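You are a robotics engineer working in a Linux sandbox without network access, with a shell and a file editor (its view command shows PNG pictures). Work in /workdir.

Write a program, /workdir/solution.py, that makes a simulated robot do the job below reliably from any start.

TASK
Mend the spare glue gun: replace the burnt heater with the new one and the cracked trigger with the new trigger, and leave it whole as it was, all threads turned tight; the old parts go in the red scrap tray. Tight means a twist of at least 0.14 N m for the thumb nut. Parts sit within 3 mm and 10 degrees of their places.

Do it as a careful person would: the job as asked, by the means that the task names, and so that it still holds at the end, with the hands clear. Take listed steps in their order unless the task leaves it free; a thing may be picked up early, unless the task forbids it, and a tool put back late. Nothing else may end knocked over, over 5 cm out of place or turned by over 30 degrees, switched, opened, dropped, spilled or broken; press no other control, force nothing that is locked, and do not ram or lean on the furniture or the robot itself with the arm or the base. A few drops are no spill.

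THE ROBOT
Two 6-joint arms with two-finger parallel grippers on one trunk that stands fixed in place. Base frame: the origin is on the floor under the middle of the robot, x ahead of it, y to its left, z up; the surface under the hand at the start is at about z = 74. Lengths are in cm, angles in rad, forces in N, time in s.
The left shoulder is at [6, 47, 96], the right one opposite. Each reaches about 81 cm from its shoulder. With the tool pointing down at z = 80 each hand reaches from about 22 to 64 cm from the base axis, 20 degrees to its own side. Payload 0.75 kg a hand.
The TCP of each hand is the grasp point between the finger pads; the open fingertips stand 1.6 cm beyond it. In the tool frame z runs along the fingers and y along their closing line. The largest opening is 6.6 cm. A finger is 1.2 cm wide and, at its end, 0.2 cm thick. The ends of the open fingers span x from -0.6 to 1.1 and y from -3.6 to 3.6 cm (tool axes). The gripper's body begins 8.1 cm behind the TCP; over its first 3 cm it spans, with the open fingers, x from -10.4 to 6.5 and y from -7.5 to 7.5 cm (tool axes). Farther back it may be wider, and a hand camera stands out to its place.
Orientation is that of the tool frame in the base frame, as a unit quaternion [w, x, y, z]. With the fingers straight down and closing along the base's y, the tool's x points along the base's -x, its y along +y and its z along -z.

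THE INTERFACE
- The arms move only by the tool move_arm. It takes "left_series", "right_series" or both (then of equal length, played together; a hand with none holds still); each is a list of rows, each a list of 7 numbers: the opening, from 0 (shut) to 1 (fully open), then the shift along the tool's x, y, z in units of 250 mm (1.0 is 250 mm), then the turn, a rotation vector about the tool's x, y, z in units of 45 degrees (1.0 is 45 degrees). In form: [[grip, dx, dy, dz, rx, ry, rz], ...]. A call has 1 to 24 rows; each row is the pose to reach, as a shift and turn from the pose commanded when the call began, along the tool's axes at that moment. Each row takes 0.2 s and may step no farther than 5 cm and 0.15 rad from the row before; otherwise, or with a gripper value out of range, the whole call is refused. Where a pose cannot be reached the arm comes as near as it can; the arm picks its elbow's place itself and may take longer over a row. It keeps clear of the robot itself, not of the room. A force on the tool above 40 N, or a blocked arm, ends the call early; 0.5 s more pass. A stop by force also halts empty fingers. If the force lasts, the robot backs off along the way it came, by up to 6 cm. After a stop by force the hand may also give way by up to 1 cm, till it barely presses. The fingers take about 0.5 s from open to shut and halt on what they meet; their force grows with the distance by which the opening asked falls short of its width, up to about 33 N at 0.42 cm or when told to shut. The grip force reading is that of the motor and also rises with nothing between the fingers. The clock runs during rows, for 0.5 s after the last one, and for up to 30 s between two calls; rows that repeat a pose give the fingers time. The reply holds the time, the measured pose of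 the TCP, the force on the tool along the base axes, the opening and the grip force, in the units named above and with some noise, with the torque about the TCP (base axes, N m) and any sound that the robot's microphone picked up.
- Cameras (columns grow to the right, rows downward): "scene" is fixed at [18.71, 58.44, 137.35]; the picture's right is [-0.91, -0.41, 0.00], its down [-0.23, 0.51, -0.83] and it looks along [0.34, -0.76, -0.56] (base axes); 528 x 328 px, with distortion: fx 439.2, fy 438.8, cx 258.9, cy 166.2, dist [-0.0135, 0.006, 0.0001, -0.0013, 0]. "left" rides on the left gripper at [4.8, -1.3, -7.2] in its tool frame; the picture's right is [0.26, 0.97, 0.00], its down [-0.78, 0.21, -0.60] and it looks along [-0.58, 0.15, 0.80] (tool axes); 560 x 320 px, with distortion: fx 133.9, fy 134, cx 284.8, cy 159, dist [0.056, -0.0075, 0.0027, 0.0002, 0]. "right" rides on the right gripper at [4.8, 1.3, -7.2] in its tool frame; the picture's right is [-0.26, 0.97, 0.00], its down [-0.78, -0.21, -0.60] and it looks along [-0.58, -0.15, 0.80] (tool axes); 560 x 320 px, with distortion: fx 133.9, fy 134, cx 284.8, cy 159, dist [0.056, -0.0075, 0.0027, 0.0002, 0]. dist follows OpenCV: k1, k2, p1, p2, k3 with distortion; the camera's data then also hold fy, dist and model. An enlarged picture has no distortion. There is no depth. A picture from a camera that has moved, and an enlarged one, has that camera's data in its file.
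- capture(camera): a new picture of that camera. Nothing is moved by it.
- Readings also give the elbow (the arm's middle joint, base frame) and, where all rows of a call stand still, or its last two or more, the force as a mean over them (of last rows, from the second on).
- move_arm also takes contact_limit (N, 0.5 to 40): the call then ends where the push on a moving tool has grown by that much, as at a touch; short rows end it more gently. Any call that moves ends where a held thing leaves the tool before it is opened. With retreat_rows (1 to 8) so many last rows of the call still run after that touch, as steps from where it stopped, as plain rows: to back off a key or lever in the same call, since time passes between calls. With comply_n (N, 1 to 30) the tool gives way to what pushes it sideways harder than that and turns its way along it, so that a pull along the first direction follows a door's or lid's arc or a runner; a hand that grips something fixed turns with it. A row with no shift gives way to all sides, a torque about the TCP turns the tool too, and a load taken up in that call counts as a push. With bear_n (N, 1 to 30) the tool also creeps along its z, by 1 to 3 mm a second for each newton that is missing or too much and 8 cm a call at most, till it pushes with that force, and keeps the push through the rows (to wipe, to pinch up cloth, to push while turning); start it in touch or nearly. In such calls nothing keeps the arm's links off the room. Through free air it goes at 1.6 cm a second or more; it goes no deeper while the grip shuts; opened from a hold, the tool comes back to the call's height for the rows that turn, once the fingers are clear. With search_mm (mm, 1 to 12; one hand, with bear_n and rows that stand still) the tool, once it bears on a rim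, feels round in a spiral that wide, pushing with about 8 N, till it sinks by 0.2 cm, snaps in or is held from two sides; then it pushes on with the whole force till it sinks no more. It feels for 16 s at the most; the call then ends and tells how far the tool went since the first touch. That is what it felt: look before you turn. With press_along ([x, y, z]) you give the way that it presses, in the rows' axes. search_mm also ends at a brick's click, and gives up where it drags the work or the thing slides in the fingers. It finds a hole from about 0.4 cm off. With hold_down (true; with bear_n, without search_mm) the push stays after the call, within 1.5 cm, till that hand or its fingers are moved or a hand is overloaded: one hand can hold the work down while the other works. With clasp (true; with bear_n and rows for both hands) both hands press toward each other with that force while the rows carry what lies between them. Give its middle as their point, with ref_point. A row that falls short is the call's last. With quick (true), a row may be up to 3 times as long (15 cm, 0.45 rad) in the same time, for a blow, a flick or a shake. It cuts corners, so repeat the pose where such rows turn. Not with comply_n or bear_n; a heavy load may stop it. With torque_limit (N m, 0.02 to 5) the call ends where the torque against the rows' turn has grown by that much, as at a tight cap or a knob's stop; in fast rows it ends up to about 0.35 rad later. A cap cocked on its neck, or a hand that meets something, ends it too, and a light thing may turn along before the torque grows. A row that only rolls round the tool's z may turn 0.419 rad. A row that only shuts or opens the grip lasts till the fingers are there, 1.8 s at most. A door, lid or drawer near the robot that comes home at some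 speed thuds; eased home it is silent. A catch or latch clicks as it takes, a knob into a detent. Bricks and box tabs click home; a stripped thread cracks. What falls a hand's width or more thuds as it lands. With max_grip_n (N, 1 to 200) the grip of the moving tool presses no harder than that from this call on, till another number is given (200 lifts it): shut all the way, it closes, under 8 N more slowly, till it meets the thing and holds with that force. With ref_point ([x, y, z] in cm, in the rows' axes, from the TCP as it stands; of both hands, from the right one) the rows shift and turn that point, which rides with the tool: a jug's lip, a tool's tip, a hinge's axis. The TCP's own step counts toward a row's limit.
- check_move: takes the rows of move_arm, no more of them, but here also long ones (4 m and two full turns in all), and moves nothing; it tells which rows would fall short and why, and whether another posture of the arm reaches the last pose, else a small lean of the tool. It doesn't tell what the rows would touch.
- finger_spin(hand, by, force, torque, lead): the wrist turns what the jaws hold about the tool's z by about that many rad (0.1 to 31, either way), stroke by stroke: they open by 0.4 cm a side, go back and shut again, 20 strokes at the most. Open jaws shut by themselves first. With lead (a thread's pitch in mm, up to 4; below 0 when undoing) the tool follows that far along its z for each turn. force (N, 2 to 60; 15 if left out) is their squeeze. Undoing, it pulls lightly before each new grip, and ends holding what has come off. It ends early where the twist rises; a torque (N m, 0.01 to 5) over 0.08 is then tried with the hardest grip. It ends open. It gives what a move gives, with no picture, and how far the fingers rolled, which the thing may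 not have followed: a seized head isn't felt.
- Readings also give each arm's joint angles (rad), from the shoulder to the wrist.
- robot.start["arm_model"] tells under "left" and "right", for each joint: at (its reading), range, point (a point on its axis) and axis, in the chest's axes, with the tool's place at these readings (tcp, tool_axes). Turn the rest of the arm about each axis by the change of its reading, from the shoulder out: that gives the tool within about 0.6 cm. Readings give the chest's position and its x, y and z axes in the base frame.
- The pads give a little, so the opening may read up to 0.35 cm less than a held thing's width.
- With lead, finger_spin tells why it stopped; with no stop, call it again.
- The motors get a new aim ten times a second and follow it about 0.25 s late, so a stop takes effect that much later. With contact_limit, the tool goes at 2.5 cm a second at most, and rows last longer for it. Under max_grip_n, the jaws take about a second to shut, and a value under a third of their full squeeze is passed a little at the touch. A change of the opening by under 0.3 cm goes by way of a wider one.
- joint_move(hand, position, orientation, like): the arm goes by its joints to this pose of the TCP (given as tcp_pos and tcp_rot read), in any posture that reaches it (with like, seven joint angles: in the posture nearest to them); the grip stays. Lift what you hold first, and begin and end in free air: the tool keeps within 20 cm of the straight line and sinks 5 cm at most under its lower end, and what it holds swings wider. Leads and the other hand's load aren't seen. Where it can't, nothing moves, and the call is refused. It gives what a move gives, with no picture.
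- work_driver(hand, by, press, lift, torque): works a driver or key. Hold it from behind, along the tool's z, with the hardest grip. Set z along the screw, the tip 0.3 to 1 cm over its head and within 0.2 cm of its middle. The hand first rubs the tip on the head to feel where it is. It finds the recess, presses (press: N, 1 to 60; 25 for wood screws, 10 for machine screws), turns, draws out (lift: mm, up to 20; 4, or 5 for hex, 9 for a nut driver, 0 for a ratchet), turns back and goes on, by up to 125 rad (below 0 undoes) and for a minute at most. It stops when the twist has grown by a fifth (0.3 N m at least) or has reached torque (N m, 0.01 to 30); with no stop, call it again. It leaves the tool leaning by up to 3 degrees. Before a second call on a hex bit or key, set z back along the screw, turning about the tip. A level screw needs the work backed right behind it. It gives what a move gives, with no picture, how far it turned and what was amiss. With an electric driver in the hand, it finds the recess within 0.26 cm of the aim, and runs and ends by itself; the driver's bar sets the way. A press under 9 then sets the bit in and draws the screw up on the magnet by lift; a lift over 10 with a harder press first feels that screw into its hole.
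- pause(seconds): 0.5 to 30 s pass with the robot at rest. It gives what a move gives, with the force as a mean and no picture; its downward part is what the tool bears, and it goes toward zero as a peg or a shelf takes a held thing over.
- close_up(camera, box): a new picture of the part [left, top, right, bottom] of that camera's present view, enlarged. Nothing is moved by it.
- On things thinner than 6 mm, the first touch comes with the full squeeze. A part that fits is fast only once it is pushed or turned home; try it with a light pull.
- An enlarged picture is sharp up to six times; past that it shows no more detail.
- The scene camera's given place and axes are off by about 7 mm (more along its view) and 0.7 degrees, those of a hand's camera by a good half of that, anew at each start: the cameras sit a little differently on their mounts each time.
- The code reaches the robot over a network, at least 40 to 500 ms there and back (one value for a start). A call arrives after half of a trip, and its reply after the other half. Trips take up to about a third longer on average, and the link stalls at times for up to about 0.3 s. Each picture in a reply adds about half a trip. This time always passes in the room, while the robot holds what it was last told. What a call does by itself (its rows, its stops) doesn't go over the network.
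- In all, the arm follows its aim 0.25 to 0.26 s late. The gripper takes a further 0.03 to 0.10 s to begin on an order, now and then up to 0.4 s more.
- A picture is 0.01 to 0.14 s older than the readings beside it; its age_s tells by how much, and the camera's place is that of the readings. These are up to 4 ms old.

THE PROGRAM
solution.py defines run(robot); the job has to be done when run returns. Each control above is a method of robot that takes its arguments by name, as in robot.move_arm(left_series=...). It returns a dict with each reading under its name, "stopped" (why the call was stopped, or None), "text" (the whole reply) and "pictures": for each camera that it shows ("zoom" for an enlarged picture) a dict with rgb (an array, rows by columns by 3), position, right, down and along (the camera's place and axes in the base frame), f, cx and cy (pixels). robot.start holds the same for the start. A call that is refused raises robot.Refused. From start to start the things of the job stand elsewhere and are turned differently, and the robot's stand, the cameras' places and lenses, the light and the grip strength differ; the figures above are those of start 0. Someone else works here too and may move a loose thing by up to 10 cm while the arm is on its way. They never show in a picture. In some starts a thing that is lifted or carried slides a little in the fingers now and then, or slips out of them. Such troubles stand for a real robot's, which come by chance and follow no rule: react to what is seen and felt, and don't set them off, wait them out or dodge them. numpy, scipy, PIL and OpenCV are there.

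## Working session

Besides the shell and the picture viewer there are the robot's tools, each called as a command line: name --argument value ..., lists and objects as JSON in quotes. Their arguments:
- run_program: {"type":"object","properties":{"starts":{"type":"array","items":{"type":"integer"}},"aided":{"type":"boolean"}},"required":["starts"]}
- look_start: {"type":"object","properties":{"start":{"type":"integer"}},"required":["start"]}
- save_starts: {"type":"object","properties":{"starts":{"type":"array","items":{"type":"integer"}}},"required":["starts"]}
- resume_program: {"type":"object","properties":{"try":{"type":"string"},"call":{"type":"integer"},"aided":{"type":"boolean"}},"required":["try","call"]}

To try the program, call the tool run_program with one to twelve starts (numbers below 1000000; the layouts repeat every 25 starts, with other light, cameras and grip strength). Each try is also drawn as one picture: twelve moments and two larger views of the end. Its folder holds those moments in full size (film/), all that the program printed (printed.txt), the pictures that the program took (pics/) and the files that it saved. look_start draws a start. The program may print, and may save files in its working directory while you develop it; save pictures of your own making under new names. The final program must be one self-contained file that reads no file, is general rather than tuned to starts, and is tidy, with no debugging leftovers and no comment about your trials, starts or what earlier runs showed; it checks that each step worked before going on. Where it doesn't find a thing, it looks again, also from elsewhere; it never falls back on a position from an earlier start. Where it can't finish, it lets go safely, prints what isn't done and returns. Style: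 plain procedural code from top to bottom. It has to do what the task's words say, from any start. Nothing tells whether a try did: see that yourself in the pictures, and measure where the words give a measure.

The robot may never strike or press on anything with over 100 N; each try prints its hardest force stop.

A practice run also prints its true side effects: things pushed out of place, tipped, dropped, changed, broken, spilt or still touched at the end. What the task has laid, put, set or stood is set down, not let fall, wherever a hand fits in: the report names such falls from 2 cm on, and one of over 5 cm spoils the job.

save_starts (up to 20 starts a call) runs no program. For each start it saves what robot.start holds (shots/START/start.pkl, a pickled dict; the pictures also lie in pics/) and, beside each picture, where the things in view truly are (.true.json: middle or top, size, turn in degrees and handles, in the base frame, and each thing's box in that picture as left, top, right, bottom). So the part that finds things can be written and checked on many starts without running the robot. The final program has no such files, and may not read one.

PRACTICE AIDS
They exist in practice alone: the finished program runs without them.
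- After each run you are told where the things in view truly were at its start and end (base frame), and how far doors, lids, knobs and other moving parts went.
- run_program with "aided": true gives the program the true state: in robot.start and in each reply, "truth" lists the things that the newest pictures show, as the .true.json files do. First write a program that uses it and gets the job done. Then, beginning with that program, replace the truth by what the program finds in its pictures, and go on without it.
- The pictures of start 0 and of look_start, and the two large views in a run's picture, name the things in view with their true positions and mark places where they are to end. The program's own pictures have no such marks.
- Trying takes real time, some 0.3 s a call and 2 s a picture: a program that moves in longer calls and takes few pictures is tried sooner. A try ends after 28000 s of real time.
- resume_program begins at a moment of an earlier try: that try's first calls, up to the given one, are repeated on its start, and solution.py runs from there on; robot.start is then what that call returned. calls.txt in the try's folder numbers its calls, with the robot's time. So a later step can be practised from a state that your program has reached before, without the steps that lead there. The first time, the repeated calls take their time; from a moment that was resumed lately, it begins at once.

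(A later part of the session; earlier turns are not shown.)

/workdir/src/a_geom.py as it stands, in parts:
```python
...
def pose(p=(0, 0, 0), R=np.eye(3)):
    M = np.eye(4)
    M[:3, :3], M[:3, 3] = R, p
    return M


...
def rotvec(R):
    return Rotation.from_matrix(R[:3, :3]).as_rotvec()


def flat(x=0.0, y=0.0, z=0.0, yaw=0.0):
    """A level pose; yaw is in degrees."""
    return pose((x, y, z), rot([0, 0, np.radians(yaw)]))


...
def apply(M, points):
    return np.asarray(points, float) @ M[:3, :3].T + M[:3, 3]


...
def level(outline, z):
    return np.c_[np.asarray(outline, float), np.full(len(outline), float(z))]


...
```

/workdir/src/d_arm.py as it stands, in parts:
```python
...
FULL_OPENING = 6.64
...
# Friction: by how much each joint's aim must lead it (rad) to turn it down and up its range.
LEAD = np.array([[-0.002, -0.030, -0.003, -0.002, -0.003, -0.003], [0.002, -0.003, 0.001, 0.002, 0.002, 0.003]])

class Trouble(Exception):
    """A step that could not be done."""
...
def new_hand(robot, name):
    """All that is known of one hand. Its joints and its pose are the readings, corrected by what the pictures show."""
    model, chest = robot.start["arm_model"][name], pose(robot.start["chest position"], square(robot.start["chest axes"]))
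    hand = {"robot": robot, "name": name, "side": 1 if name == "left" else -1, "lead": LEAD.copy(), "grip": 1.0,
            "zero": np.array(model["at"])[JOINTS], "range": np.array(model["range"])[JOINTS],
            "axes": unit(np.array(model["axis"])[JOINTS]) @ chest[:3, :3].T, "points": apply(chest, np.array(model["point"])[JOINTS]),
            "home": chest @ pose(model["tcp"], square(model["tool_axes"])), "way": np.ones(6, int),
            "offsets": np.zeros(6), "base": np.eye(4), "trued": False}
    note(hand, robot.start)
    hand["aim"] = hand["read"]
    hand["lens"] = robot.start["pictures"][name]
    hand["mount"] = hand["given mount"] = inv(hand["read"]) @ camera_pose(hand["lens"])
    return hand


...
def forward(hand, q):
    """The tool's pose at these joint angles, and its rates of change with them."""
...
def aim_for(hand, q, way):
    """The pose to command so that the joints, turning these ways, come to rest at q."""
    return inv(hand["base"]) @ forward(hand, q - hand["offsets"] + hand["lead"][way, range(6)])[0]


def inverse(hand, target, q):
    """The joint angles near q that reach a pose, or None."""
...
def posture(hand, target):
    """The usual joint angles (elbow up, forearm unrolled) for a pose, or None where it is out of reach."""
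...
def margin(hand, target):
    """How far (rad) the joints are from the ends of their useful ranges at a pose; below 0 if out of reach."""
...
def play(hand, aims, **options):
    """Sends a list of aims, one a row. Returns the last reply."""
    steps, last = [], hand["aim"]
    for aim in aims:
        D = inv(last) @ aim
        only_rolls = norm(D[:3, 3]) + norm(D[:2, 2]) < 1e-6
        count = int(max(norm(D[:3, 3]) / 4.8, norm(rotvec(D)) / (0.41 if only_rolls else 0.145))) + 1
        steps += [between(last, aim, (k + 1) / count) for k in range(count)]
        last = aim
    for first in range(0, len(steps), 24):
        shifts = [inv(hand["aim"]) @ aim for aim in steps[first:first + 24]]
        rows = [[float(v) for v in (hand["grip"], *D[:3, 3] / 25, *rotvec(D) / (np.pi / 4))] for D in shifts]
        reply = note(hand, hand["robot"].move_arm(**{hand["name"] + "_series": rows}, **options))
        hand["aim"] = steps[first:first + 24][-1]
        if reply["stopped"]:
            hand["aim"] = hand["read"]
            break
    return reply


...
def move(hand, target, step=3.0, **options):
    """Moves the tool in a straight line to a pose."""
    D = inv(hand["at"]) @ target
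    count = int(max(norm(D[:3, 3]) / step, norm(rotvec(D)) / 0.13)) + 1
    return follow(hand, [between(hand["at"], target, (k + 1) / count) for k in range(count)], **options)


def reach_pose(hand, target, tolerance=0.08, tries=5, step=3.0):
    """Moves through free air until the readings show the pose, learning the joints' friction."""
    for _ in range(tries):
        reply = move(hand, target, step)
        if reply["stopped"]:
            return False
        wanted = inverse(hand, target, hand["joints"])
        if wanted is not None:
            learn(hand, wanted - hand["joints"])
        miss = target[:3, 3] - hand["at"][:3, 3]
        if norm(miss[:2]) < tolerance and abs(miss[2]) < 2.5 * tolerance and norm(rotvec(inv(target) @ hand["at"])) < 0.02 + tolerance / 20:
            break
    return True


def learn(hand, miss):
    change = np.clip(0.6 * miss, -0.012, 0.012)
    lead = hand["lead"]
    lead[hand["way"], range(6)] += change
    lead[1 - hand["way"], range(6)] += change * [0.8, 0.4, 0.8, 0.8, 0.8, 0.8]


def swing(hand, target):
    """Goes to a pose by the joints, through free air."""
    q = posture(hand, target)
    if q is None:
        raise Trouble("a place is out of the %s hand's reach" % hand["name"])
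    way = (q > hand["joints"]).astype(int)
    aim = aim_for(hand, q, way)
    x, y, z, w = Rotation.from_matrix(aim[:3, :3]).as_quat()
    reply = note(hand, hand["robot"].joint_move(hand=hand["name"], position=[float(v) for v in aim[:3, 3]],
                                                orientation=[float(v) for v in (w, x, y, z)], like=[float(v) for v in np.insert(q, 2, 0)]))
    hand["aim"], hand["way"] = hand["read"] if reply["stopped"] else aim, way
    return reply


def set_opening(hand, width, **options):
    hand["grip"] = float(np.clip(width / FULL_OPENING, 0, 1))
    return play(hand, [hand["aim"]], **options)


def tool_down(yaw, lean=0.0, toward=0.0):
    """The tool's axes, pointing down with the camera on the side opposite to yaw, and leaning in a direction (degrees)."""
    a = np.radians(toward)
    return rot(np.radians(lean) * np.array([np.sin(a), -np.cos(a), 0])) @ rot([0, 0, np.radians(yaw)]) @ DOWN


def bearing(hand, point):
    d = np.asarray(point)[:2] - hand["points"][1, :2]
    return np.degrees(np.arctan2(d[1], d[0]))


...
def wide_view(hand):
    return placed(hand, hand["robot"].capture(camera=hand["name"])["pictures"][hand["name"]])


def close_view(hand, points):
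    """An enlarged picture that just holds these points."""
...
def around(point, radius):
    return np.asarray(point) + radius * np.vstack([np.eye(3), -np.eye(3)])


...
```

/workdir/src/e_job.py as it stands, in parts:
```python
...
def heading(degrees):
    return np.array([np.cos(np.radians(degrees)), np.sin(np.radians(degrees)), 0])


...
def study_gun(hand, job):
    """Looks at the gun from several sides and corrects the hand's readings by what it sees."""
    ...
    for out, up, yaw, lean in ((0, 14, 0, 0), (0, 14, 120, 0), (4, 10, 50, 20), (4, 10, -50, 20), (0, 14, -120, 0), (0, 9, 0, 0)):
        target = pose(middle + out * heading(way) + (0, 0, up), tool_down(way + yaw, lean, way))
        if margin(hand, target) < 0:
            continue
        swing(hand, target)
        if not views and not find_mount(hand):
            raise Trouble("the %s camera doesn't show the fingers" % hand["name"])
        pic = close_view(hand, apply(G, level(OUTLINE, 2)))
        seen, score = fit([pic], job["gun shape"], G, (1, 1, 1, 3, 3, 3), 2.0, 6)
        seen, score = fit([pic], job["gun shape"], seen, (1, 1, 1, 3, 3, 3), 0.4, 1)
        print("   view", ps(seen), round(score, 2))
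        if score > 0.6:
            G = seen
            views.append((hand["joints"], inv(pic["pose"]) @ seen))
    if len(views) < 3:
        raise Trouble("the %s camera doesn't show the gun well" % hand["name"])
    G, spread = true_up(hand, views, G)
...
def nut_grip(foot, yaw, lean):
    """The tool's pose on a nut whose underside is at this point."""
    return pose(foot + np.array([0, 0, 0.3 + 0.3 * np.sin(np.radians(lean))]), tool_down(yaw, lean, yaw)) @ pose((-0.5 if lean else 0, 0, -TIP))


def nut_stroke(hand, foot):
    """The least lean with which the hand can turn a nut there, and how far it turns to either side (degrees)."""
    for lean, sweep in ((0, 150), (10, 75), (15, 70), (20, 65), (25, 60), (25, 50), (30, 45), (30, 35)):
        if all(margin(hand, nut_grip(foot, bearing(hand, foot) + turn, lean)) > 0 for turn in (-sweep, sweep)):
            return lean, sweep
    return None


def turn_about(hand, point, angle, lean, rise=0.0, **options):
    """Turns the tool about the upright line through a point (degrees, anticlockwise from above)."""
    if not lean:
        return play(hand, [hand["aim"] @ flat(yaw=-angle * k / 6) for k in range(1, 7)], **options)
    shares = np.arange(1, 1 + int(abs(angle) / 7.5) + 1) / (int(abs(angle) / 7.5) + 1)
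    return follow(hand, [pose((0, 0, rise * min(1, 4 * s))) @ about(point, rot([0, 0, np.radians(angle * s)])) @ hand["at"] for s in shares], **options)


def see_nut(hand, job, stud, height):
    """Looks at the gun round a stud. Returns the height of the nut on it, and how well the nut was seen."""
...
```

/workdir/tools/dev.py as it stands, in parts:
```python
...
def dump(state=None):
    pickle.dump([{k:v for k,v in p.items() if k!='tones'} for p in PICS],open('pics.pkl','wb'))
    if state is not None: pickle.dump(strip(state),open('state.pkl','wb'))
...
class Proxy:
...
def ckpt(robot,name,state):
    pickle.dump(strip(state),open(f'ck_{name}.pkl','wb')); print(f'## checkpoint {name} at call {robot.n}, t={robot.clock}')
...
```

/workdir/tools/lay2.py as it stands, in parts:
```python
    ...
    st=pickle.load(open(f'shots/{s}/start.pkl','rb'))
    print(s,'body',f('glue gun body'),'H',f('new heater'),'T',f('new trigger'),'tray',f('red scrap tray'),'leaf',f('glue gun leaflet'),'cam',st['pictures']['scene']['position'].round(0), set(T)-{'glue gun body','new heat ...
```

```bash
cd /workdir; cat runs/014_start1/printed.txt | head -30;  cat runs/014_start3/printed.txt | head -30
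```

```text
down 0.7     [-1.3  1.5 -4. ] aim-q [ -1.1 -11.9   3.9  -1.1  -8.6  -1.7] q-want [ 3.1  8.9 -2.9 -0.9  5.6  4.7]
  wait       [-1.5  1.5 -4.4] aim-q [ -0.8 -13.3   5.1  -2.  -10.3  -1.2] q-want [ 2.8 10.3 -4.1 -0.   7.3  4.2]
up 0.7       [-4.1  0.9 -8.7] aim-q [ -3.7 -40.2 -13.9  -1.9   0.8  -6.1] q-want [ 1.7 10.2 10.9 -0.1  1.2  3.1]
down 0.7     [-0.3  0.7 -2.6] aim-q [-3.9 -9.2  3.7 -0.1 -4.9 -4.9] q-want [ 1.9  6.2 -2.7 -1.9  1.9  1.9]
  wait       [-0.6  0.5 -3. ] aim-q [-3.6 -8.4  0.9 -0.1 -2.8 -4.6] q-want [ 1.6  5.4  0.1 -1.9 -0.2  1.6]
up 0.7       [-3.7  0.2 -7.6] aim-q [ -2.8 -43.4  -4.3  -0.9  -8.4  -3.6] q-want [ 0.8 13.4  1.3 -1.1 10.4  0.6]
down 0.7     [-0.7  0.  -2.5] aim-q [-3.1 -9.7  4.9  0.8 -8.3 -2.5] q-want [ 1.1  6.7 -3.9 -2.8  5.3 -0.5]
  wait       [-0.9 -0.  -3. ] aim-q [-3.  -9.3  2.6  0.8 -6.3 -2.4] q-want [ 1.   6.3 -1.6 -2.8  3.3 -0.6]
up 0.7       [-3.7  0.4 -9.4] aim-q [ -2.1 -42.1 -12.7   0.3   2.3   0.4] q-want [ 0.1 12.1  9.7  1.7 -0.3 -3.4]
down 0.25    [-1.9 -0.2 -3.2] aim-q [ -1.1  -9.4   2.    0.2 -10.1   0.4] q-want [-0.9  6.4 -1.   1.8  7.1  2.6]
  settle     [-3.  -0.2 -3.3] aim-q [  0.4 -17.1  -0.3  -0.9  -6.9   0.7] q-want [-1.4  7.1 -1.8  2.7 13.5  1.9]
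up 0.25      [-4.6 -1.  -8.4] aim-q [ -0.6 -36.2 -20.2  -0.9   4.9  -3.2] q-want [-1.4  6.2 17.2 -1.1 -2.9  0.2]
down 0.25    [-2.8 -1.2 -5. ] aim-q [ -0.2 -10.4  -2.4  -1.   -8.3  -2.9] q-want [-1.8  7.4  3.4 -1.   5.3 -0.1]
  settle     [-2.8 -1.2 -5. ] aim-q [ -0.  -16.5  -1.   -0.   -0.5   0. ] q-want [-1.8  7.4  3.4 -1.   5.3 -0.1]
up 0.25      [-2.7 -1.6 -7.4] aim-q [ -0.1 -40.2  -9.3   0.9   1.6  -1.2] q-want [-1.9 10.2  6.3 -2.9  0.4 -1.8]
down 0.25    [-1.  -0.5 -3.5] aim-q [  0.5 -10.3   2.6  -2.5  -6.3   1.2] q-want [-2.5  7.3 -1.6  4.5  3.3 -4.2]
  settle     [-1.6 -0.2 -4.6] aim-q [ -0.5 -15.2  -7.3  -0.    4.5  -0.4] q-want [-2.1  6.   4.7  4.5 -1.7 -3.8]
up 0.25      [-4.  -0.  -8.1] aim-q [  2.7 -39.4 -13.2  -3.7   0.2   2.7] q-want [-0.7  9.4 10.2  1.7  1.8  0.3]
down 2.5     [-0.4 -0.1 -3.3] aim-q [ 2.2 -8.7  0.4 -2.  -1.2  1.8] q-want [-0.2  5.7  0.6 -0.  -1.8  1.2]
  settle     [-0.9  0.4 -5.1] aim-q [ -0.6 -18.2  -4.1  -0.9   2.4  -0.4] q-want [ 0.4  7.4  3.6  0.9 -4.8  1.6]
up 2.5       [-5.2 -0.  -8.8] aim-q [  2.6 -35.  -24.   -3.7   6.5   2.7] q-want [-0.6  5.  21.   1.7 -4.5  0.3]
down 2.5     [ 0.1 -0.  -4.1] aim-q [  1.4 -12.9   5.4  -0.1  -2.9   0.5] q-want [ 0.6  9.9 -4.4 -1.9 -0.1  2.5]
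  settle     [-0.2  0.2 -4.3] aim-q [  0.5 -16.1  -2.5  -2.8  -0.3   1.3] q-want [ 0.1  9.4 -2.9  0.9 -0.2  1.2]
up 2.5       [-2.8  0.  -7.9] aim-q [  0.9 -44.2  -3.7   0.8  -4.6  -1.9] q-want [ 1.1 14.2  0.7 -2.8  6.6  4.9]
z -0.3       [-0.5 -0.7 -2.8] aim-q [ 1.6 -7.8  0.3  2.6 -2.   1.6] q-want [ 0.4  4.8  0.7 -4.6 -1.   1.4]
z -0.3       [-0.6  0.1 -3.3] aim-q [ 1.8 -4.  -8.6 -2.   7.5  2.7] q-want [  0.2   1.    9.6  -0.  -10.5   0.3]
z -0.2       [-0.6 -0.  -2.8] aim-q [ 2.1 -3.5 -7.7 -2.   6.2  3. ] q-want [-0.1  0.5  8.7 -0.  -9.2  0. ]
z -0.2       [-0.9 -0.1 -3.4] aim-q [ 2.2 -3.5 -9.8 -2.   8.3  3.1] q-want [ -0.2   0.5  10.8  -0.  -11.3  -0.1]
z -0.1       [-1.   0.3 -2.7] aim-q [  1.5  -2.1 -10.1  -2.    7.2   2.4] q-want [  0.5  -0.9  11.1  -0.  -10.2   0.6]
z -0.1       [-1.2 -0.4 -3.8] aim-q [ 3.  -4.7 -9.1 -2.9  7.   4.1] q-want [ -1.    1.7  10.1   0.9 -10.   -1.1]
down 0.7     [-1.5  0.2 -3.3] aim-q [ 2.2 -7.1 -2.7  0.2 -3.3  4.4] q-want [-0.2  4.1  3.7  1.8  0.3 -7.4]
  wait       [-1.7  0.3 -3.7] aim-q [ 2.2 -7.  -4.3  0.2 -1.8  4.4] q-want [-0.2  4.   5.3  1.8 -1.2 -7.4]
up 0.7       [-3.   0.1 -9.7] aim-q [  2.  -47.5  -3.7   1.2  -4.    1.9] q-want [-0.  17.5  0.7  0.8  6.   1.1]
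down 0.7     [-0.8  0.4 -3.2] aim-q [  1.2 -11.1   5.1   2.   -8.    0.9] q-want [ 0.8  8.1 -4.1 -0.   5.   2.1]
  wait       [-0.9  0.4 -3.6] aim-q [  1.6 -12.5   6.4   1.1  -9.6   1.4] q-want [ 0.4  9.5 -5.4  0.9  6.6  1.6]
up 0.7       [-3.2  0.3 -8.5] aim-q [  1.5 -44.1  -5.9   2.1  -3.4  -0.8] q-want [ 0.5 14.1  2.9 -0.1  5.4  3.8]
down 0.7     [-2.1  0.3 -3. ] aim-q [ 1.8 -2.9 -9.6  1.1  1.2 -2.5] q-want [ 0.2 -0.1 10.6  0.9 -4.2 -0.5]
  wait       [-2.2  0.3 -3.4] aim-q [ 1.5 -5.  -7.   2.1 -1.9 -3.1] q-want [ 0.5  2.   8.  -0.1 -1.1  0.1]
up 0.7       [-5.   0.7 -8.4] aim-q [  1.  -37.7 -17.6   1.2   0.1  -2.5] q-want [ 1.   7.7 14.6  0.8  1.9 -0.5]
down 0.25    [-2.3  0.4 -3.4] aim-q [ 1.  -7.  -3.3  3.  -6.3 -3.8] q-want [ 1.   4.   4.3 -1.   3.3  0.8]
  settle     [-2.6  0.7 -4.1] aim-q [ -0.4 -17.4  -1.7  -0.9  -0.7   1.7] q-want [ 1.4  4.9  5.  -0.1  3.5 -0.9]
up 0.25      [-2.6  0.9 -6.7] aim-q [  0.7 -38.4 -10.4   1.2   2.5   5.2] q-want [ 1.3  8.4  7.4  0.8 -0.5 -8.2]
down 0.25    [-1.7  0.9 -4. ] aim-q [  1.3 -12.5   5.   -0.7 -11.8   3.5] q-want [ 0.7  9.5 -4.   2.7  8.8 -0.5]
  settle     [-1.8  1.  -4.2] aim-q [ -0.5 -18.7   2.5   0.9  -4.4  -0.7] q-want [ 1.2 11.7 -7.5  1.8 12.8  0.2]
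up 0.25      [-3.8  1.  -8.3] aim-q [  0.7 -40.3 -12.4   0.3   0.2   5.2] q-want [ 1.3 10.3  9.4  1.7  1.8 -2.2]
down 0.25    [-1.8  1.  -3.6] aim-q [ 0.7 -6.2 -5.5  0.2 -1.4  2.7] q-want [ 1.3  3.2  6.5  1.8 -1.6  0.3]
  settle     [-4.2  1.  -7.4] aim-q [  0.1 -18.7 -10.    0.    1.8   0.1] q-want [ 1.2  5.4 15.5  1.8 -3.9  0.2]
up 0.25      [-2.7  1.  -7.1] aim-q [  0.9 -40.   -8.6   0.3   0.7   5.3] q-want [ 1.1 10.   5.6  1.7  1.3 -2.3]
down 2.5     [ 0.4  1.1 -4.1] aim-q [  0.9 -17.6  14.4  -0.7 -11.6   3.1] q-want [  1.1  14.6 -13.4   2.7   8.6  -0.1]
  settle     [ 0.2  1.1 -4.3] aim-q [ -0.  -16.1  -2.4  -0.    0.5  -0. ] q-want [  1.1  14.2 -12.    2.7   7.6  -0.1]
up 2.5       [-4.   0.3 -8.2] aim-q [  1.  -42.5  -8.   -0.9  -5.6   4.9] q-want [ 1.  12.5  5.  -1.1  7.6 -1.9]
down 2.5     [-0.2 -0.1 -3.6] aim-q [  1.2 -13.3   8.    0.8  -7.7   4.6] q-want [ 0.8 10.3 -7.  -2.8  4.7 -1.6]
  settle     [-1.8 -0.  -3.8] aim-q [ -0.9 -14.1  -6.3   1.9  -3.   -1.4] q-want [ 1.6  7.9 -1.7 -4.7  7.2 -0.3]
up 2.5       [-2.8  0.7 -8.2] aim-q [  0.3 -36.1 -19.7   3.   13.2   1.5] q-want [  1.7   6.1  16.7  -1.  -11.2   1.5]
z -0.3       [-2.6  1.  -6.6] aim-q [ -0.6  -7.5 -13.5   3.8   6.1  -0. ] q-want [ 2.6  4.5 14.5 -1.8 -9.1  3. ]
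z -0.3       [-3.2  1.5 -5.5] aim-q [ -1.4  -1.  -22.    3.7  12.6  -2.8] q-want [  3.4  -2.   23.   -1.7 -15.6   5.8]
z -0.2       [-1.9  0.5 -4.6] aim-q [ 1.4 -6.3 -8.9  1.   4.   0.8] q-want [ 0.6  3.3  9.9  1.  -7.   2.2]
z -0.2       [-2.   0.2 -4.7] aim-q [  1.3  -3.3 -15.1   2.9  10.7   1.9] q-want [  0.7   0.3  16.1  -0.9 -13.7   1.1]
z -0.1       [-2.  -0.2 -5.2] aim-q [  2.3  -5.9 -12.    1.9   8.4   0.6] q-want [ -0.3   2.9  13.    0.1 -11.4   2.4]
z -0.1       [-2.4  0.4 -6.9] aim-q [  1.8 -10.  -10.3   0.1   7.3   3.4] q-want [  0.2   7.   11.3   1.9 -10.3  -0.4]
```

```bash
cd /workdir && python3 - <<'E'
s=open('src/d_arm.py').read()
s=s.replace("LEAD = np.array([[-0.002, -0.030, -0.003, -0.002, -0.003, -0.003], [0.002, -0.003, 0.001, 0.002, 0.002, 0.003]])",
"LEAD = np.array([[-0.002, -0.040, -0.006, -0.002, -0.004, -0.003], [0.002, -0.009, 0.001, 0.002, 0.002, 0.003]])")
s=s.replace('''"grip": 1.0,''','''"grip": 1.0, "sent grip": 1.0,''')
s=s.replace('''    steps, last = [], hand["aim"]
''','''    last = hand["aim"]
    steps, hand["sent grip"] = [last] if hand["grip"] != hand["sent grip"] or not aims else [], hand["grip"]
''')
s=s.replace('''def set_opening(hand, width, **options):
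    hand["grip"] = float(np.clip(width / FULL_OPENING, 0, 1))
    return play(hand, [hand["aim"]], **options)''','''def travel(hand, target):
    """Goes to a pose through free air, all joints turning evenly after the wrist has rolled."""
    goal = posture(hand, target)
    if goal is None:
        raise Trouble("a place is out of the %s hand's reach" % hand["name"])
    way = np.where(np.abs(goal - hand["joints"]) > 0.002, goal > hand["joints"], hand["way"]).astype(int)
    start, aims = hand["joints"].copy(), []
    roll = np.degrees(goal[5] - start[5] - goal[0] + start[0])
    if abs(roll) > 30 and abs(start[5] + np.radians(roll)) < 3.0:
        count = int(abs(roll) / 23) + 1
        aims = [hand["aim"] @ flat(yaw=roll * (k + 1) / count) for k in range(count)]
        start[5] += np.radians(roll)
    D = inv(forward(hand, start)[0]) @ target
    count = int(max(norm(D[:3, 3]) / 4.0, norm(rotvec(D)) / 0.125, abs(goal[5] - start[5]) / 0.3)) + 1
    aims += [aim_for(hand, start + (goal - start) * (k + 1) / count, way) for k in range(count)]
    reply = play(hand, aims + aims[-1:])
    hand["way"] = way
    if not reply["stopped"]:
        learn(hand, 0.6 * (goal - hand["joints"]))
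    return reply


def ask_opening(hand, width):
    """The fingers go to this opening before the next move."""
    hand["grip"] = float(np.clip(width / FULL_OPENING, 0, 1))


def set_opening(hand, width, **options):
    ask_opening(hand, width)
    return play(hand, [], **options)''')
s=s.replace('abs(miss[2]) < 2.5 * tolerance','abs(miss[2]) < 1.5 * tolerance')
open('src/d_arm.py','w').write(s)

s=open('src/e_job.py').read()
s=s.replace("swing(hand, target)","travel(hand, target)")
s=s.replace("[0, 0, 0.3 + 0.3 * np.sin","[0, 0, 0.38 + 0.2 * np.sin")
s=s.replace('''        return play(hand, [hand["aim"] @ flat(yaw=-angle * k / 6) for k in range(1, 7)], **options)
    shares = np.arange(1, 1 + int(abs(angle) / 7.5) + 1) / (int(abs(angle) / 7.5) + 1)
''','''        count = int(abs(angle) / 23.2) + 1
        return play(hand, [hand["aim"] @ flat(yaw=-angle * (k + 1) / count) for k in range(count)], **options)
    count = int(abs(angle) / 7.9) + 1
    shares = np.arange(1, count + 1) / count
    options["bearing_down"] = not rise
''')
s+='''

def raised(M, height):
    return pose((0, 0, height)) @ M


def undo_nut(hand, job, stud):
    """Turns a nut off its stud and lifts it."""
    height, spare, turned = NUT_SEAT, 0, 0
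    foot = apply(job["gun"], (*stud, height))
    (lean, sweep), way = nut_stroke(hand, foot), bearing(hand, foot)
    ask_opening(hand, 3.2)
    travel(hand, raised(nut_grip(foot, way - sweep, lean), 5))
    reach_pose(hand, raised(nut_grip(foot, way - sweep, lean), 2), 0.12, 2)
    for stroke in range(60):
        t = time.time()
        height, score = see_nut(hand, job, stud, height)
        foot = apply(job["gun"], (*stud, height))
        grip = nut_grip(foot, way - sweep, lean)
        err = lambda yaw: (hand['at'][:3, 3] - nut_grip(foot, yaw, lean)[:3, 3]).round(2)
        miss = hand["at"][:3, 3] - grip[:3, 3]
        if norm(miss[:2]) > 0.2 or abs(miss[2]) > 0.2:
            reach_pose(hand, grip, 0.13, 3, 0.7)
        e0 = err(way - sweep)
        ask_opening(hand, 0)
        reply = turn_about(hand, foot, 2 * sweep, lean, max_grip_n=20 if stroke < 2 else 10)
        turned += 2 * sweep
        print(stroke, turned, miss.round(2), e0, err(way + sweep), hand["opening"], round(time.time() - t), hand["robot"].clock)
        spare += 2 * sweep if height > 3.34 else 0
        if spare >= 300:
            move(hand, raised(hand["at"], 2.5), 0.5)
            return
        ask_opening(hand, 3.2)
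        turn_about(hand, foot, -2 * sweep, lean, 0.1)
    raise Trouble("a nut doesn't come off")
'''
open('src/e_job.py','w').write(s)
E
cat > solution.py <<'E'
exec(open('/workdir/tools/dev.py').read())
def jm_test(robot,H):
    hand=H['right']
    T=pose([42,-6,90],tool_down(45)); swing(hand,pose((0,0,2))@T)
    def rep(tag,T):
        q=inverse(hand,T,hand['joints']); qa=inverse(hand,hand['aim'],hand['joints'])
        e=hand['at'][:3,3]-T[:3,3]; e=rot([0,0,-np.radians(48.7)])@e
        print(f'{tag:12s}',(e*10).round(1),'aim-q',((qa-hand['angles'])*1000).round(1),'q-want',((hand['angles']-q)*1000).round(1),'fk-q',((hand['joints']-hand['angles'])*1000).round(1),robot.clock)
    for f in (swing,lambda h,T:move(h,T,.7)):
        for i in range(4):
            f(hand,T); rep('down',T); U=raised(T,2); f(hand,U); rep('up',U)
        f(hand,T); U=T
        for d in (-.3,-.3,-.2,-.2,-.1,-.1,.3,.2,.1,-.2,.2):
            U=raised(U,d); f(hand,U); rep(f'z {d}',U)
        for a in (48.7,138.7):
          for d in (.2,.1,.1,-.2,-.1,-.1):
            U=pose(heading(a)*d)@U; f(hand,U); rep(f'{a} {d}',U)
        f(hand,raised(T,2))
def run(robot):
    robot=Proxy(robot)
    H={n:new_hand(robot,n) for n in('left','right')}
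    L,R=H['left'],H['right']
    b=[t for t in robot.start['truth'] if t['name']=='glue gun body'][0]
    job={'hands':[L,R],'gun':flat(*b['centre'][:2],75.2,b['yaw']),'gun shape':GUN,'H':H}
    swing(L,pose([25,25,100],tool_down(0)))
    if not os.getcwd().endswith('start0'): return jm_test(robot,H)
    try:
        study_gun(R,job); ckpt(robot,'trued',job)
        for k,spot in ((1,(9,-11)),(0,(9,-15))):
            undo_nut(R,job,STUDS[k]); ckpt(robot,f'off{k}',job)
            move(R,raised(R['at'],3))
            p=close_view(R,around(apply(R['at'],(0,0,TIP)),2.5))
            lean=nut_stroke(R,apply(job['gun'],(*STUDS[k],3)))[0]
            foot=apply(job['gun'],(*spot,0)); T=nut_grip(foot,bearing(R,foot),lean)
            travel(R,raised(T,7)); reach_pose(R,raised(T,1),.2,2); move(R,raised(T,-.25),.4); set_opening(R,3.2); move(R,raised(T,7)); ckpt(robot,f'parked{k}',job)
        G=job['gun']; T=G@pose((4.4,-.5,2.0+TIP),tool_down(101.5-180+180))
        if margin(R,T)<margin(R,T@flat(yaw=180)): T=T@flat(yaw=180)
        ask_opening(R,6.6); travel(R,raised(T,6)); p=close_view(R,apply(G,level(OUTLINE,2))); reach_pose(R,raised(T,2),.12,2); reach_pose(R,T,.12,2,.7)
        p=close_view(R,apply(G,level(OUTLINE,2))); ckpt(robot,'atcover',job)
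        set_opening(R,0,max_grip_n=25); print('cover',R['opening'])
        move(R,raised(R['at'],1.5),.4); p=close_view(R,apply(G,level(OUTLINE,2))); wide_view(R); ckpt(robot,'lifted',job)
    finally: dump()
E
python3 -c "exec(open('/workdir/tools/dev.py').read())"
```

```text
(no output)
```

run_program --starts '[0,1]' --aided true

```text
start 0: the program ran to its end; ended at 359 s after 163 calls; force stops 0; side effects: gun cover is still touched; picture: runs/015_start0/film.png
truly, at the start (base frame, cm): new heater middle [50.4, -33.0, 76.2], turned -21.0 degrees; new trigger middle [32.3, -2.1, 76.2], turned 169.0 degrees; glue gun cover middle [43.2, -0.7, 77.3], turned -90.0 degrees; thumb nut middle [49.4, -1.5, 78.7], turned -90.0 degrees; thumb nut middle [38.8, -6.2, 78.7], turned -90.0 degrees; burnt heater middle [48.2, 4.4, 76.5], turned -90.0 degrees; cracked trigger middle [43.2, -1.6, 76.4], turned -90.0 degrees; red scrap tray top [43.3, -18.9, 75.6], turned 75.0 degrees; beige project board middle [40.5, 0.0, 75.0], turned -90.0 degrees; glue gun body middle [43.2, -0.8, 77.1], turned -90.0 degrees; red scrap tray middle [43.3, -18.9, 76.4], turned -105.0 degrees; glue gun leaflet middle [70.0, 6.9, 87.3], turned -85.0 degrees
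truly, at the end (base frame, cm): new heater middle [50.4, -33.0, 76.2], turned -21.0 degrees; new trigger middle [32.3, -2.1, 76.2], turned 169.0 degrees; glue gun cover middle [43.4, -0.6, 79.1], turned -90.0 degrees; thumb nut middle [28.3, -9.9, 75.8], turned 36.0 degrees; thumb nut middle [32.5, -9.9, 75.8], turned -45.0 degrees; burnt heater middle [48.3, 4.4, 76.8], turned -90.0 degrees; cracked trigger middle [43.3, -1.6, 77.4], turned -88.0 degrees; red scrap tray top [43.3, -18.9, 75.6], turned 75.0 degrees; glue gun body middle [43.4, -0.6, 78.0], turned -90.0 degrees; beige project board middle [40.5, 0.0, 75.0], turned -90.0 degrees; red scrap tray middle [43.3, -18.9, 76.4], turned -105.0 degrees; glue gun leaflet middle [70.0, 6.9, 87.3], turned -85.0 degrees
  0.08  0.1 ] 1.9 31 176.2
   gun [43.58 -1.25 74.93] rv[ -0.1   0.4 -90.5] 0.84 nut [0.74  6.164 3.061] 0.75
6 840 [0.11 0.11 0.23] [-0.03  0.06 -0.  ] [-0.03 -0.   -0.06] 1.81 32 187.6
   gun [43.58 -1.2  74.91] rv[ -0.1   0.3 -90.4] 0.85 nut [0.782 6.143 3.094] 0.71
7 960 [ 0.01 -0.03  0.02] [ 0.01 -0.03  0.02] [-0.06  0.09  0.03] 1.93 22 197.6
   gun [43.61 -1.22 74.92] rv[ -0.1   0.3 -90.3] 0.85 nut [0.777 6.146 3.127] 0.71
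8 1080 [ 0.11 -0.07 -0.02] [ 0.11 -0.07 -0.02] [ 0.04  0.12 -0.03] 1.84 28 207.4
   gun [43.66 -1.16 74.93] rv[ -0.1   0.3 -89.7] 0.84 nut [0.774 6.146 3.151] 0.7
9 1200 [ 0.01 -0.14  0.01] [ 0.01 -0.14  0.01] [-0.04  0.05 -0.04] 1.9 25 217.4
   gun [43.68 -1.16 74.95] rv[ -0.1   0.4 -89.8] 0.85 nut [0.771 6.148 3.183] 0.65
10 1320 [ 0.07  0.08 -0.18] [ 0.07  0.08 -0.18] [-0.13 -0.17 -0.31] 1.8 28 227.3
   gun [43.55 -1.21 74.94] rv[ -0.    0.4 -90.4] 0.84 nut [0.742 6.165 3.196] 0.67
11 1440 [ 0.12  0.3  -0.37] [-0.04 -0.06 -0.  ] [-0.    0.02 -0.06] 1.92 23 238.6
   gun [43.54 -1.21 74.93] rv[ -0.    0.3 -90.3] 0.87 nut [0.765 6.153 3.246] 0.68
12 1560 [ 0.08 -0.03 -0.  ] [ 0.08 -0.03 -0.  ] [-0.03 -0.03 -0.26] 1.83 26 248.6
   gun [43.55 -1.24 74.93] rv[ -0.    0.3 -90.5] 0.87 nut [0.738 6.166 3.247] 0.73
13 1680 [ 0.13  0.12 -0.28] [ 0.05  0.07 -0.13] [ 0.08 -0.26 -0.35] 1.83 30 262.1
   gun [43.56 -1.23 74.92] rv[ -0.1   0.3 -90.6] 0.89 nut [0.738 6.163 3.282] 0.65
14 1800 [-0.37 -0.05 -0.44] [ 0.03 -0.19 -0.08] [ 0.07  0.29 -0.08] 1.9 29 275.5
   gun [43.67 -1.14 74.92] rv[ -0.1   0.2 -90.4] 0.87 nut [0.739 6.163 3.309] 0.71
15 1920 [ 0.12 -0.13 -0.06] [ 0.12 -0.13 -0.06] [-0.07  0.29 -0.38] 1.84 24 285.5
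   gun [43.66 -1.09 74.91] rv[ -0.    0.2 -90. ] 0.88 nut [0.742 6.162 3.32 ] 0.74
16 2040 [ 0.44 -0.1  -0.28] [-0.04  0.02  0.1 ] [-0.03 -0.02 -0.19] 1.82 32 297.8
   gun [43.65 -1.2  74.93] rv[ -0.    0.2 -89.9] 0.88 nut [0.736 6.164 3.344] 0.7
17 2160 [ 0.21  0.19 -0.24] [-0.01 -0.07  0.03] [ 0.05 -0.09 -0.49] 1.85 30 311.1
   gun [43.57 -1.08 74.94] rv[ -0.    0.2 -90.1] 0.9 nut [0.749 6.162 3.404] 0.61
18 2280 [ 0.05 -0.17 -0.78] [-0.06 -0.02 -0.12] [ 0.12 -0.14 -0.3 ] 1.89 28 324.6
   gun [43.58 -1.12 74.91] rv[ -0.    0.3 -89.9] 0.9 nut [0.754 6.157 3.42 ] 0.58
19 2400 [-0.13  0.   -0.42] [-0.02  0.07 -0.14] [-0.09 -0.09 -0.15] 1.83 22 335.8
## checkpoint off0 at call 145, t=338.0
## checkpoint parked0 at call 153, t=348.6
## checkpoint atcover at call 159, t=356.0
cover 4.21
## checkpoint lifted at call 163, t=359.3

start 1: the program ran to its end; ended at 77 s after 68 calls; force stops 0; side effects: none; picture: runs/015_start1/film.png
truly, at the start (base frame, cm): new heater middle [52.1, -20.8, 76.2], turned 36.0 degrees; new trigger middle [54.4, -2.9, 76.2], turned -179.0 degrees; glue gun cover middle [43.2, -0.7, 77.3], turned -90.0 degrees; thumb nut middle [49.4, -1.5, 78.7], turned -90.0 degrees; thumb nut middle [38.8, -6.2, 78.7], turned -90.0 degrees; burnt heater middle [48.2, 4.4, 76.5], turned -90.0 degrees; cracked trigger middle [43.2, -1.6, 76.4], turned -90.0 degrees; red scrap tray top [36.5, -22.9, 75.6], turned 154.0 degrees; red scrap tray middle [36.5, -22.9, 76.4], turned -26.0 degrees; glue gun body middle [43.2, -0.8, 77.1], turned -90.0 degrees; beige project board middle [40.5, 0.0, 75.0], turned -90.0 degrees
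truly, at the end (base frame, cm): new heater middle [52.1, -20.8, 76.2], turned 36.0 degrees; new trigger middle [54.4, -2.9, 76.2], turned -179.0 degrees; glue gun cover middle [43.2, -0.7, 77.3], turned -90.0 degrees; thumb nut middle [49.4, -1.5, 78.7], turned -90.0 degrees; thumb nut middle [38.8, -6.2, 78.7], turned -90.0 degrees; burnt heater middle [48.2, 4.4, 76.5], turned -90.0 degrees; cracked trigger middle [43.2, -1.6, 76.4], turned -90.0 degrees; red scrap tray top [36.5, -22.9, 75.6], turned 154.0 degrees; glue gun body middle [43.2, -0.8, 77.1], turned -90.0 degrees; beige project board middle [40.5, 0.0, 75.0], turned -90.0 degrees; red scrap tray middle [36.5, -22.9, 76.4], turned -26.0 degrees; glue gun leaflet middle [72.5, 0.7, 87.3], turned -88.0 degrees
-0.7  0.8  1.5  1.3] 56.7
z 0.2        [-0.7 -0.5  1.5] aim-q [  4.2 -34.  -11.7  -3.9   4.   -0. ] q-want [-2.2 -6.   5.7  1.9 -2.  -3. ] fk-q [ 0.9 -0.9  2.1 -1.  -1.5  1. ] 58.0
z 0.1        [-1.9 -0.5 -1. ] aim-q [  4.2  -3.7 -18.8  -1.9   6.7  -0. ] q-want [-2.2 -5.3 12.8 -0.1 -4.7 -3. ] fk-q [ 1.6 -0.5  1.3 -0.8 -0.8  2. ] 59.2
z -0.2       [-2.1 -0.3 -0.9] aim-q [  2.2  -5.3 -14.6  -1.9   3.2  -0. ] q-want [-0.2 -3.7  8.6 -0.1 -1.2 -3. ] fk-q [-0.3 -1.4  3.8  0.  -1.7  2. ] 60.3
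z 0.2        [-2.1 -0.2 -2.9] aim-q [  2.2  -6.7 -18.8  -1.9   8.7  -0. ] q-want [-0.2 -2.3 12.8 -0.1 -6.7 -3. ] fk-q [-0.2 -1.   3.2  0.  -1.4  2.1] 61.4
48.7 0.2     [-2.9 -0.3 -2.4] aim-q [  2.2  -2.3 -26.1  -1.9  11.7  -0. ] q-want [-0.2 -6.7 20.1 -0.1 -9.7 -3. ] fk-q [-0.3 -1.2  2.6  0.  -0.6  1.9] 62.5
48.7 0.1     [-1.7 -0.  -3.1] aim-q [  2.2  -6.5 -20.9  -1.9   9.7  -0. ] q-want [-0.2 -2.5 14.9 -0.1 -7.7 -3. ] fk-q [ 0.2  1.  -1.6  0.1  0.4  2.5] 63.5
48.7 0.1     [-2.2  0.  -2.7] aim-q [  2.2  -3.7 -22.8  -1.9   8.8  -0. ] q-want [-0.2 -5.3 16.8 -0.1 -6.8 -3. ] fk-q [ 0.2  1.   0.2  0.1 -1.5  2.5] 64.6
48.7 -0.2    [-0.9 -0.4 -0.3] aim-q [  2.2 -44.3   1.9  -1.9  -9.4  -0. ] q-want [-0.2  4.3 -7.9 -0.1 11.3 -3. ] fk-q [-0.4  0.2  0.7  0.   0.3 -0.8] 65.8
48.7 -0.1    [ 0.2 -0.3  0.1] aim-q [  2.2 -44.    8.6  -1.9 -11.3   6. ] q-want [-0.2  4.  -7.6 -0.1  7.3 -3. ] fk-q [-0.3  1.  -2.   0.   1.7  2. ] 66.9
48.7 -0.1    [-0.  -0.3 -0.6] aim-q [  2.2 -42.7   5.2  -1.9  -8.3   6. ] q-want [-0.2  2.7 -4.2 -0.1  4.3 -3. ] fk-q [-0.3  1.8 -2.   0.   2.   2. ] 68.0
138.7 0.2    [-0.3 -1.3  0. ] aim-q [  3.8 -41.7   3.2  -1.9  -8.2   7.6] q-want [-1.8  1.7 -2.2 -0.1  4.2 -4.6] fk-q [-0.9 -1.5  1.8  1.  -2.3  1.2] 69.0
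138.7 0.1    [-0.4 -1.2 -0.5] aim-q [  4.7 -41.6   2.2  -1.9  -6.2   7.5] q-want [-2.7  1.6 -1.2 -0.1  2.2 -4.5] fk-q [ 0.1 -1.4  2.4  1.  -1.9  1.3] 70.1
138.7 0.1    [-0.6 -0.6 -0.4] aim-q [  2.5 -39.6   0.1  -1.9  -6.2   6.3] q-want [-0.5 -0.4  0.9 -0.1  2.2 -3.3] fk-q [-1.  -0.3  1.7  1.  -2.3  1.2] 71.2
138.7 -0.2   [-0.  -0.3  0.2] aim-q [ -1.2 -39.7  -6.8  -1.9  -4.2  -1.4] q-want [-0.8 -0.3  0.8 -0.1  0.2  4.4] fk-q [ 1.   0.9 -2.5 -1.7  1.8 -0. ] 72.2
138.7 -0.1   [-0.2 -0.2  0.6] aim-q [ -2.  -37.7  -6.7  -1.9  -4.3  -7.2] q-want [-0.  -2.3  0.8 -0.1  0.3  4.2] fk-q [-0.  -0.5  2.4 -0.8 -2.4 -0.2] 73.3
138.7 -0.1   [-0.2  0.9  0.4] aim-q [-3.8 -8.7 -6.8 -1.9  1.7 -9. ] q-want [ 1.8 -0.3  0.8 -0.1  0.3  6. ] fk-q [-0.2 -1.   0.3  0.1 -0.  -0.5] 74.6
```

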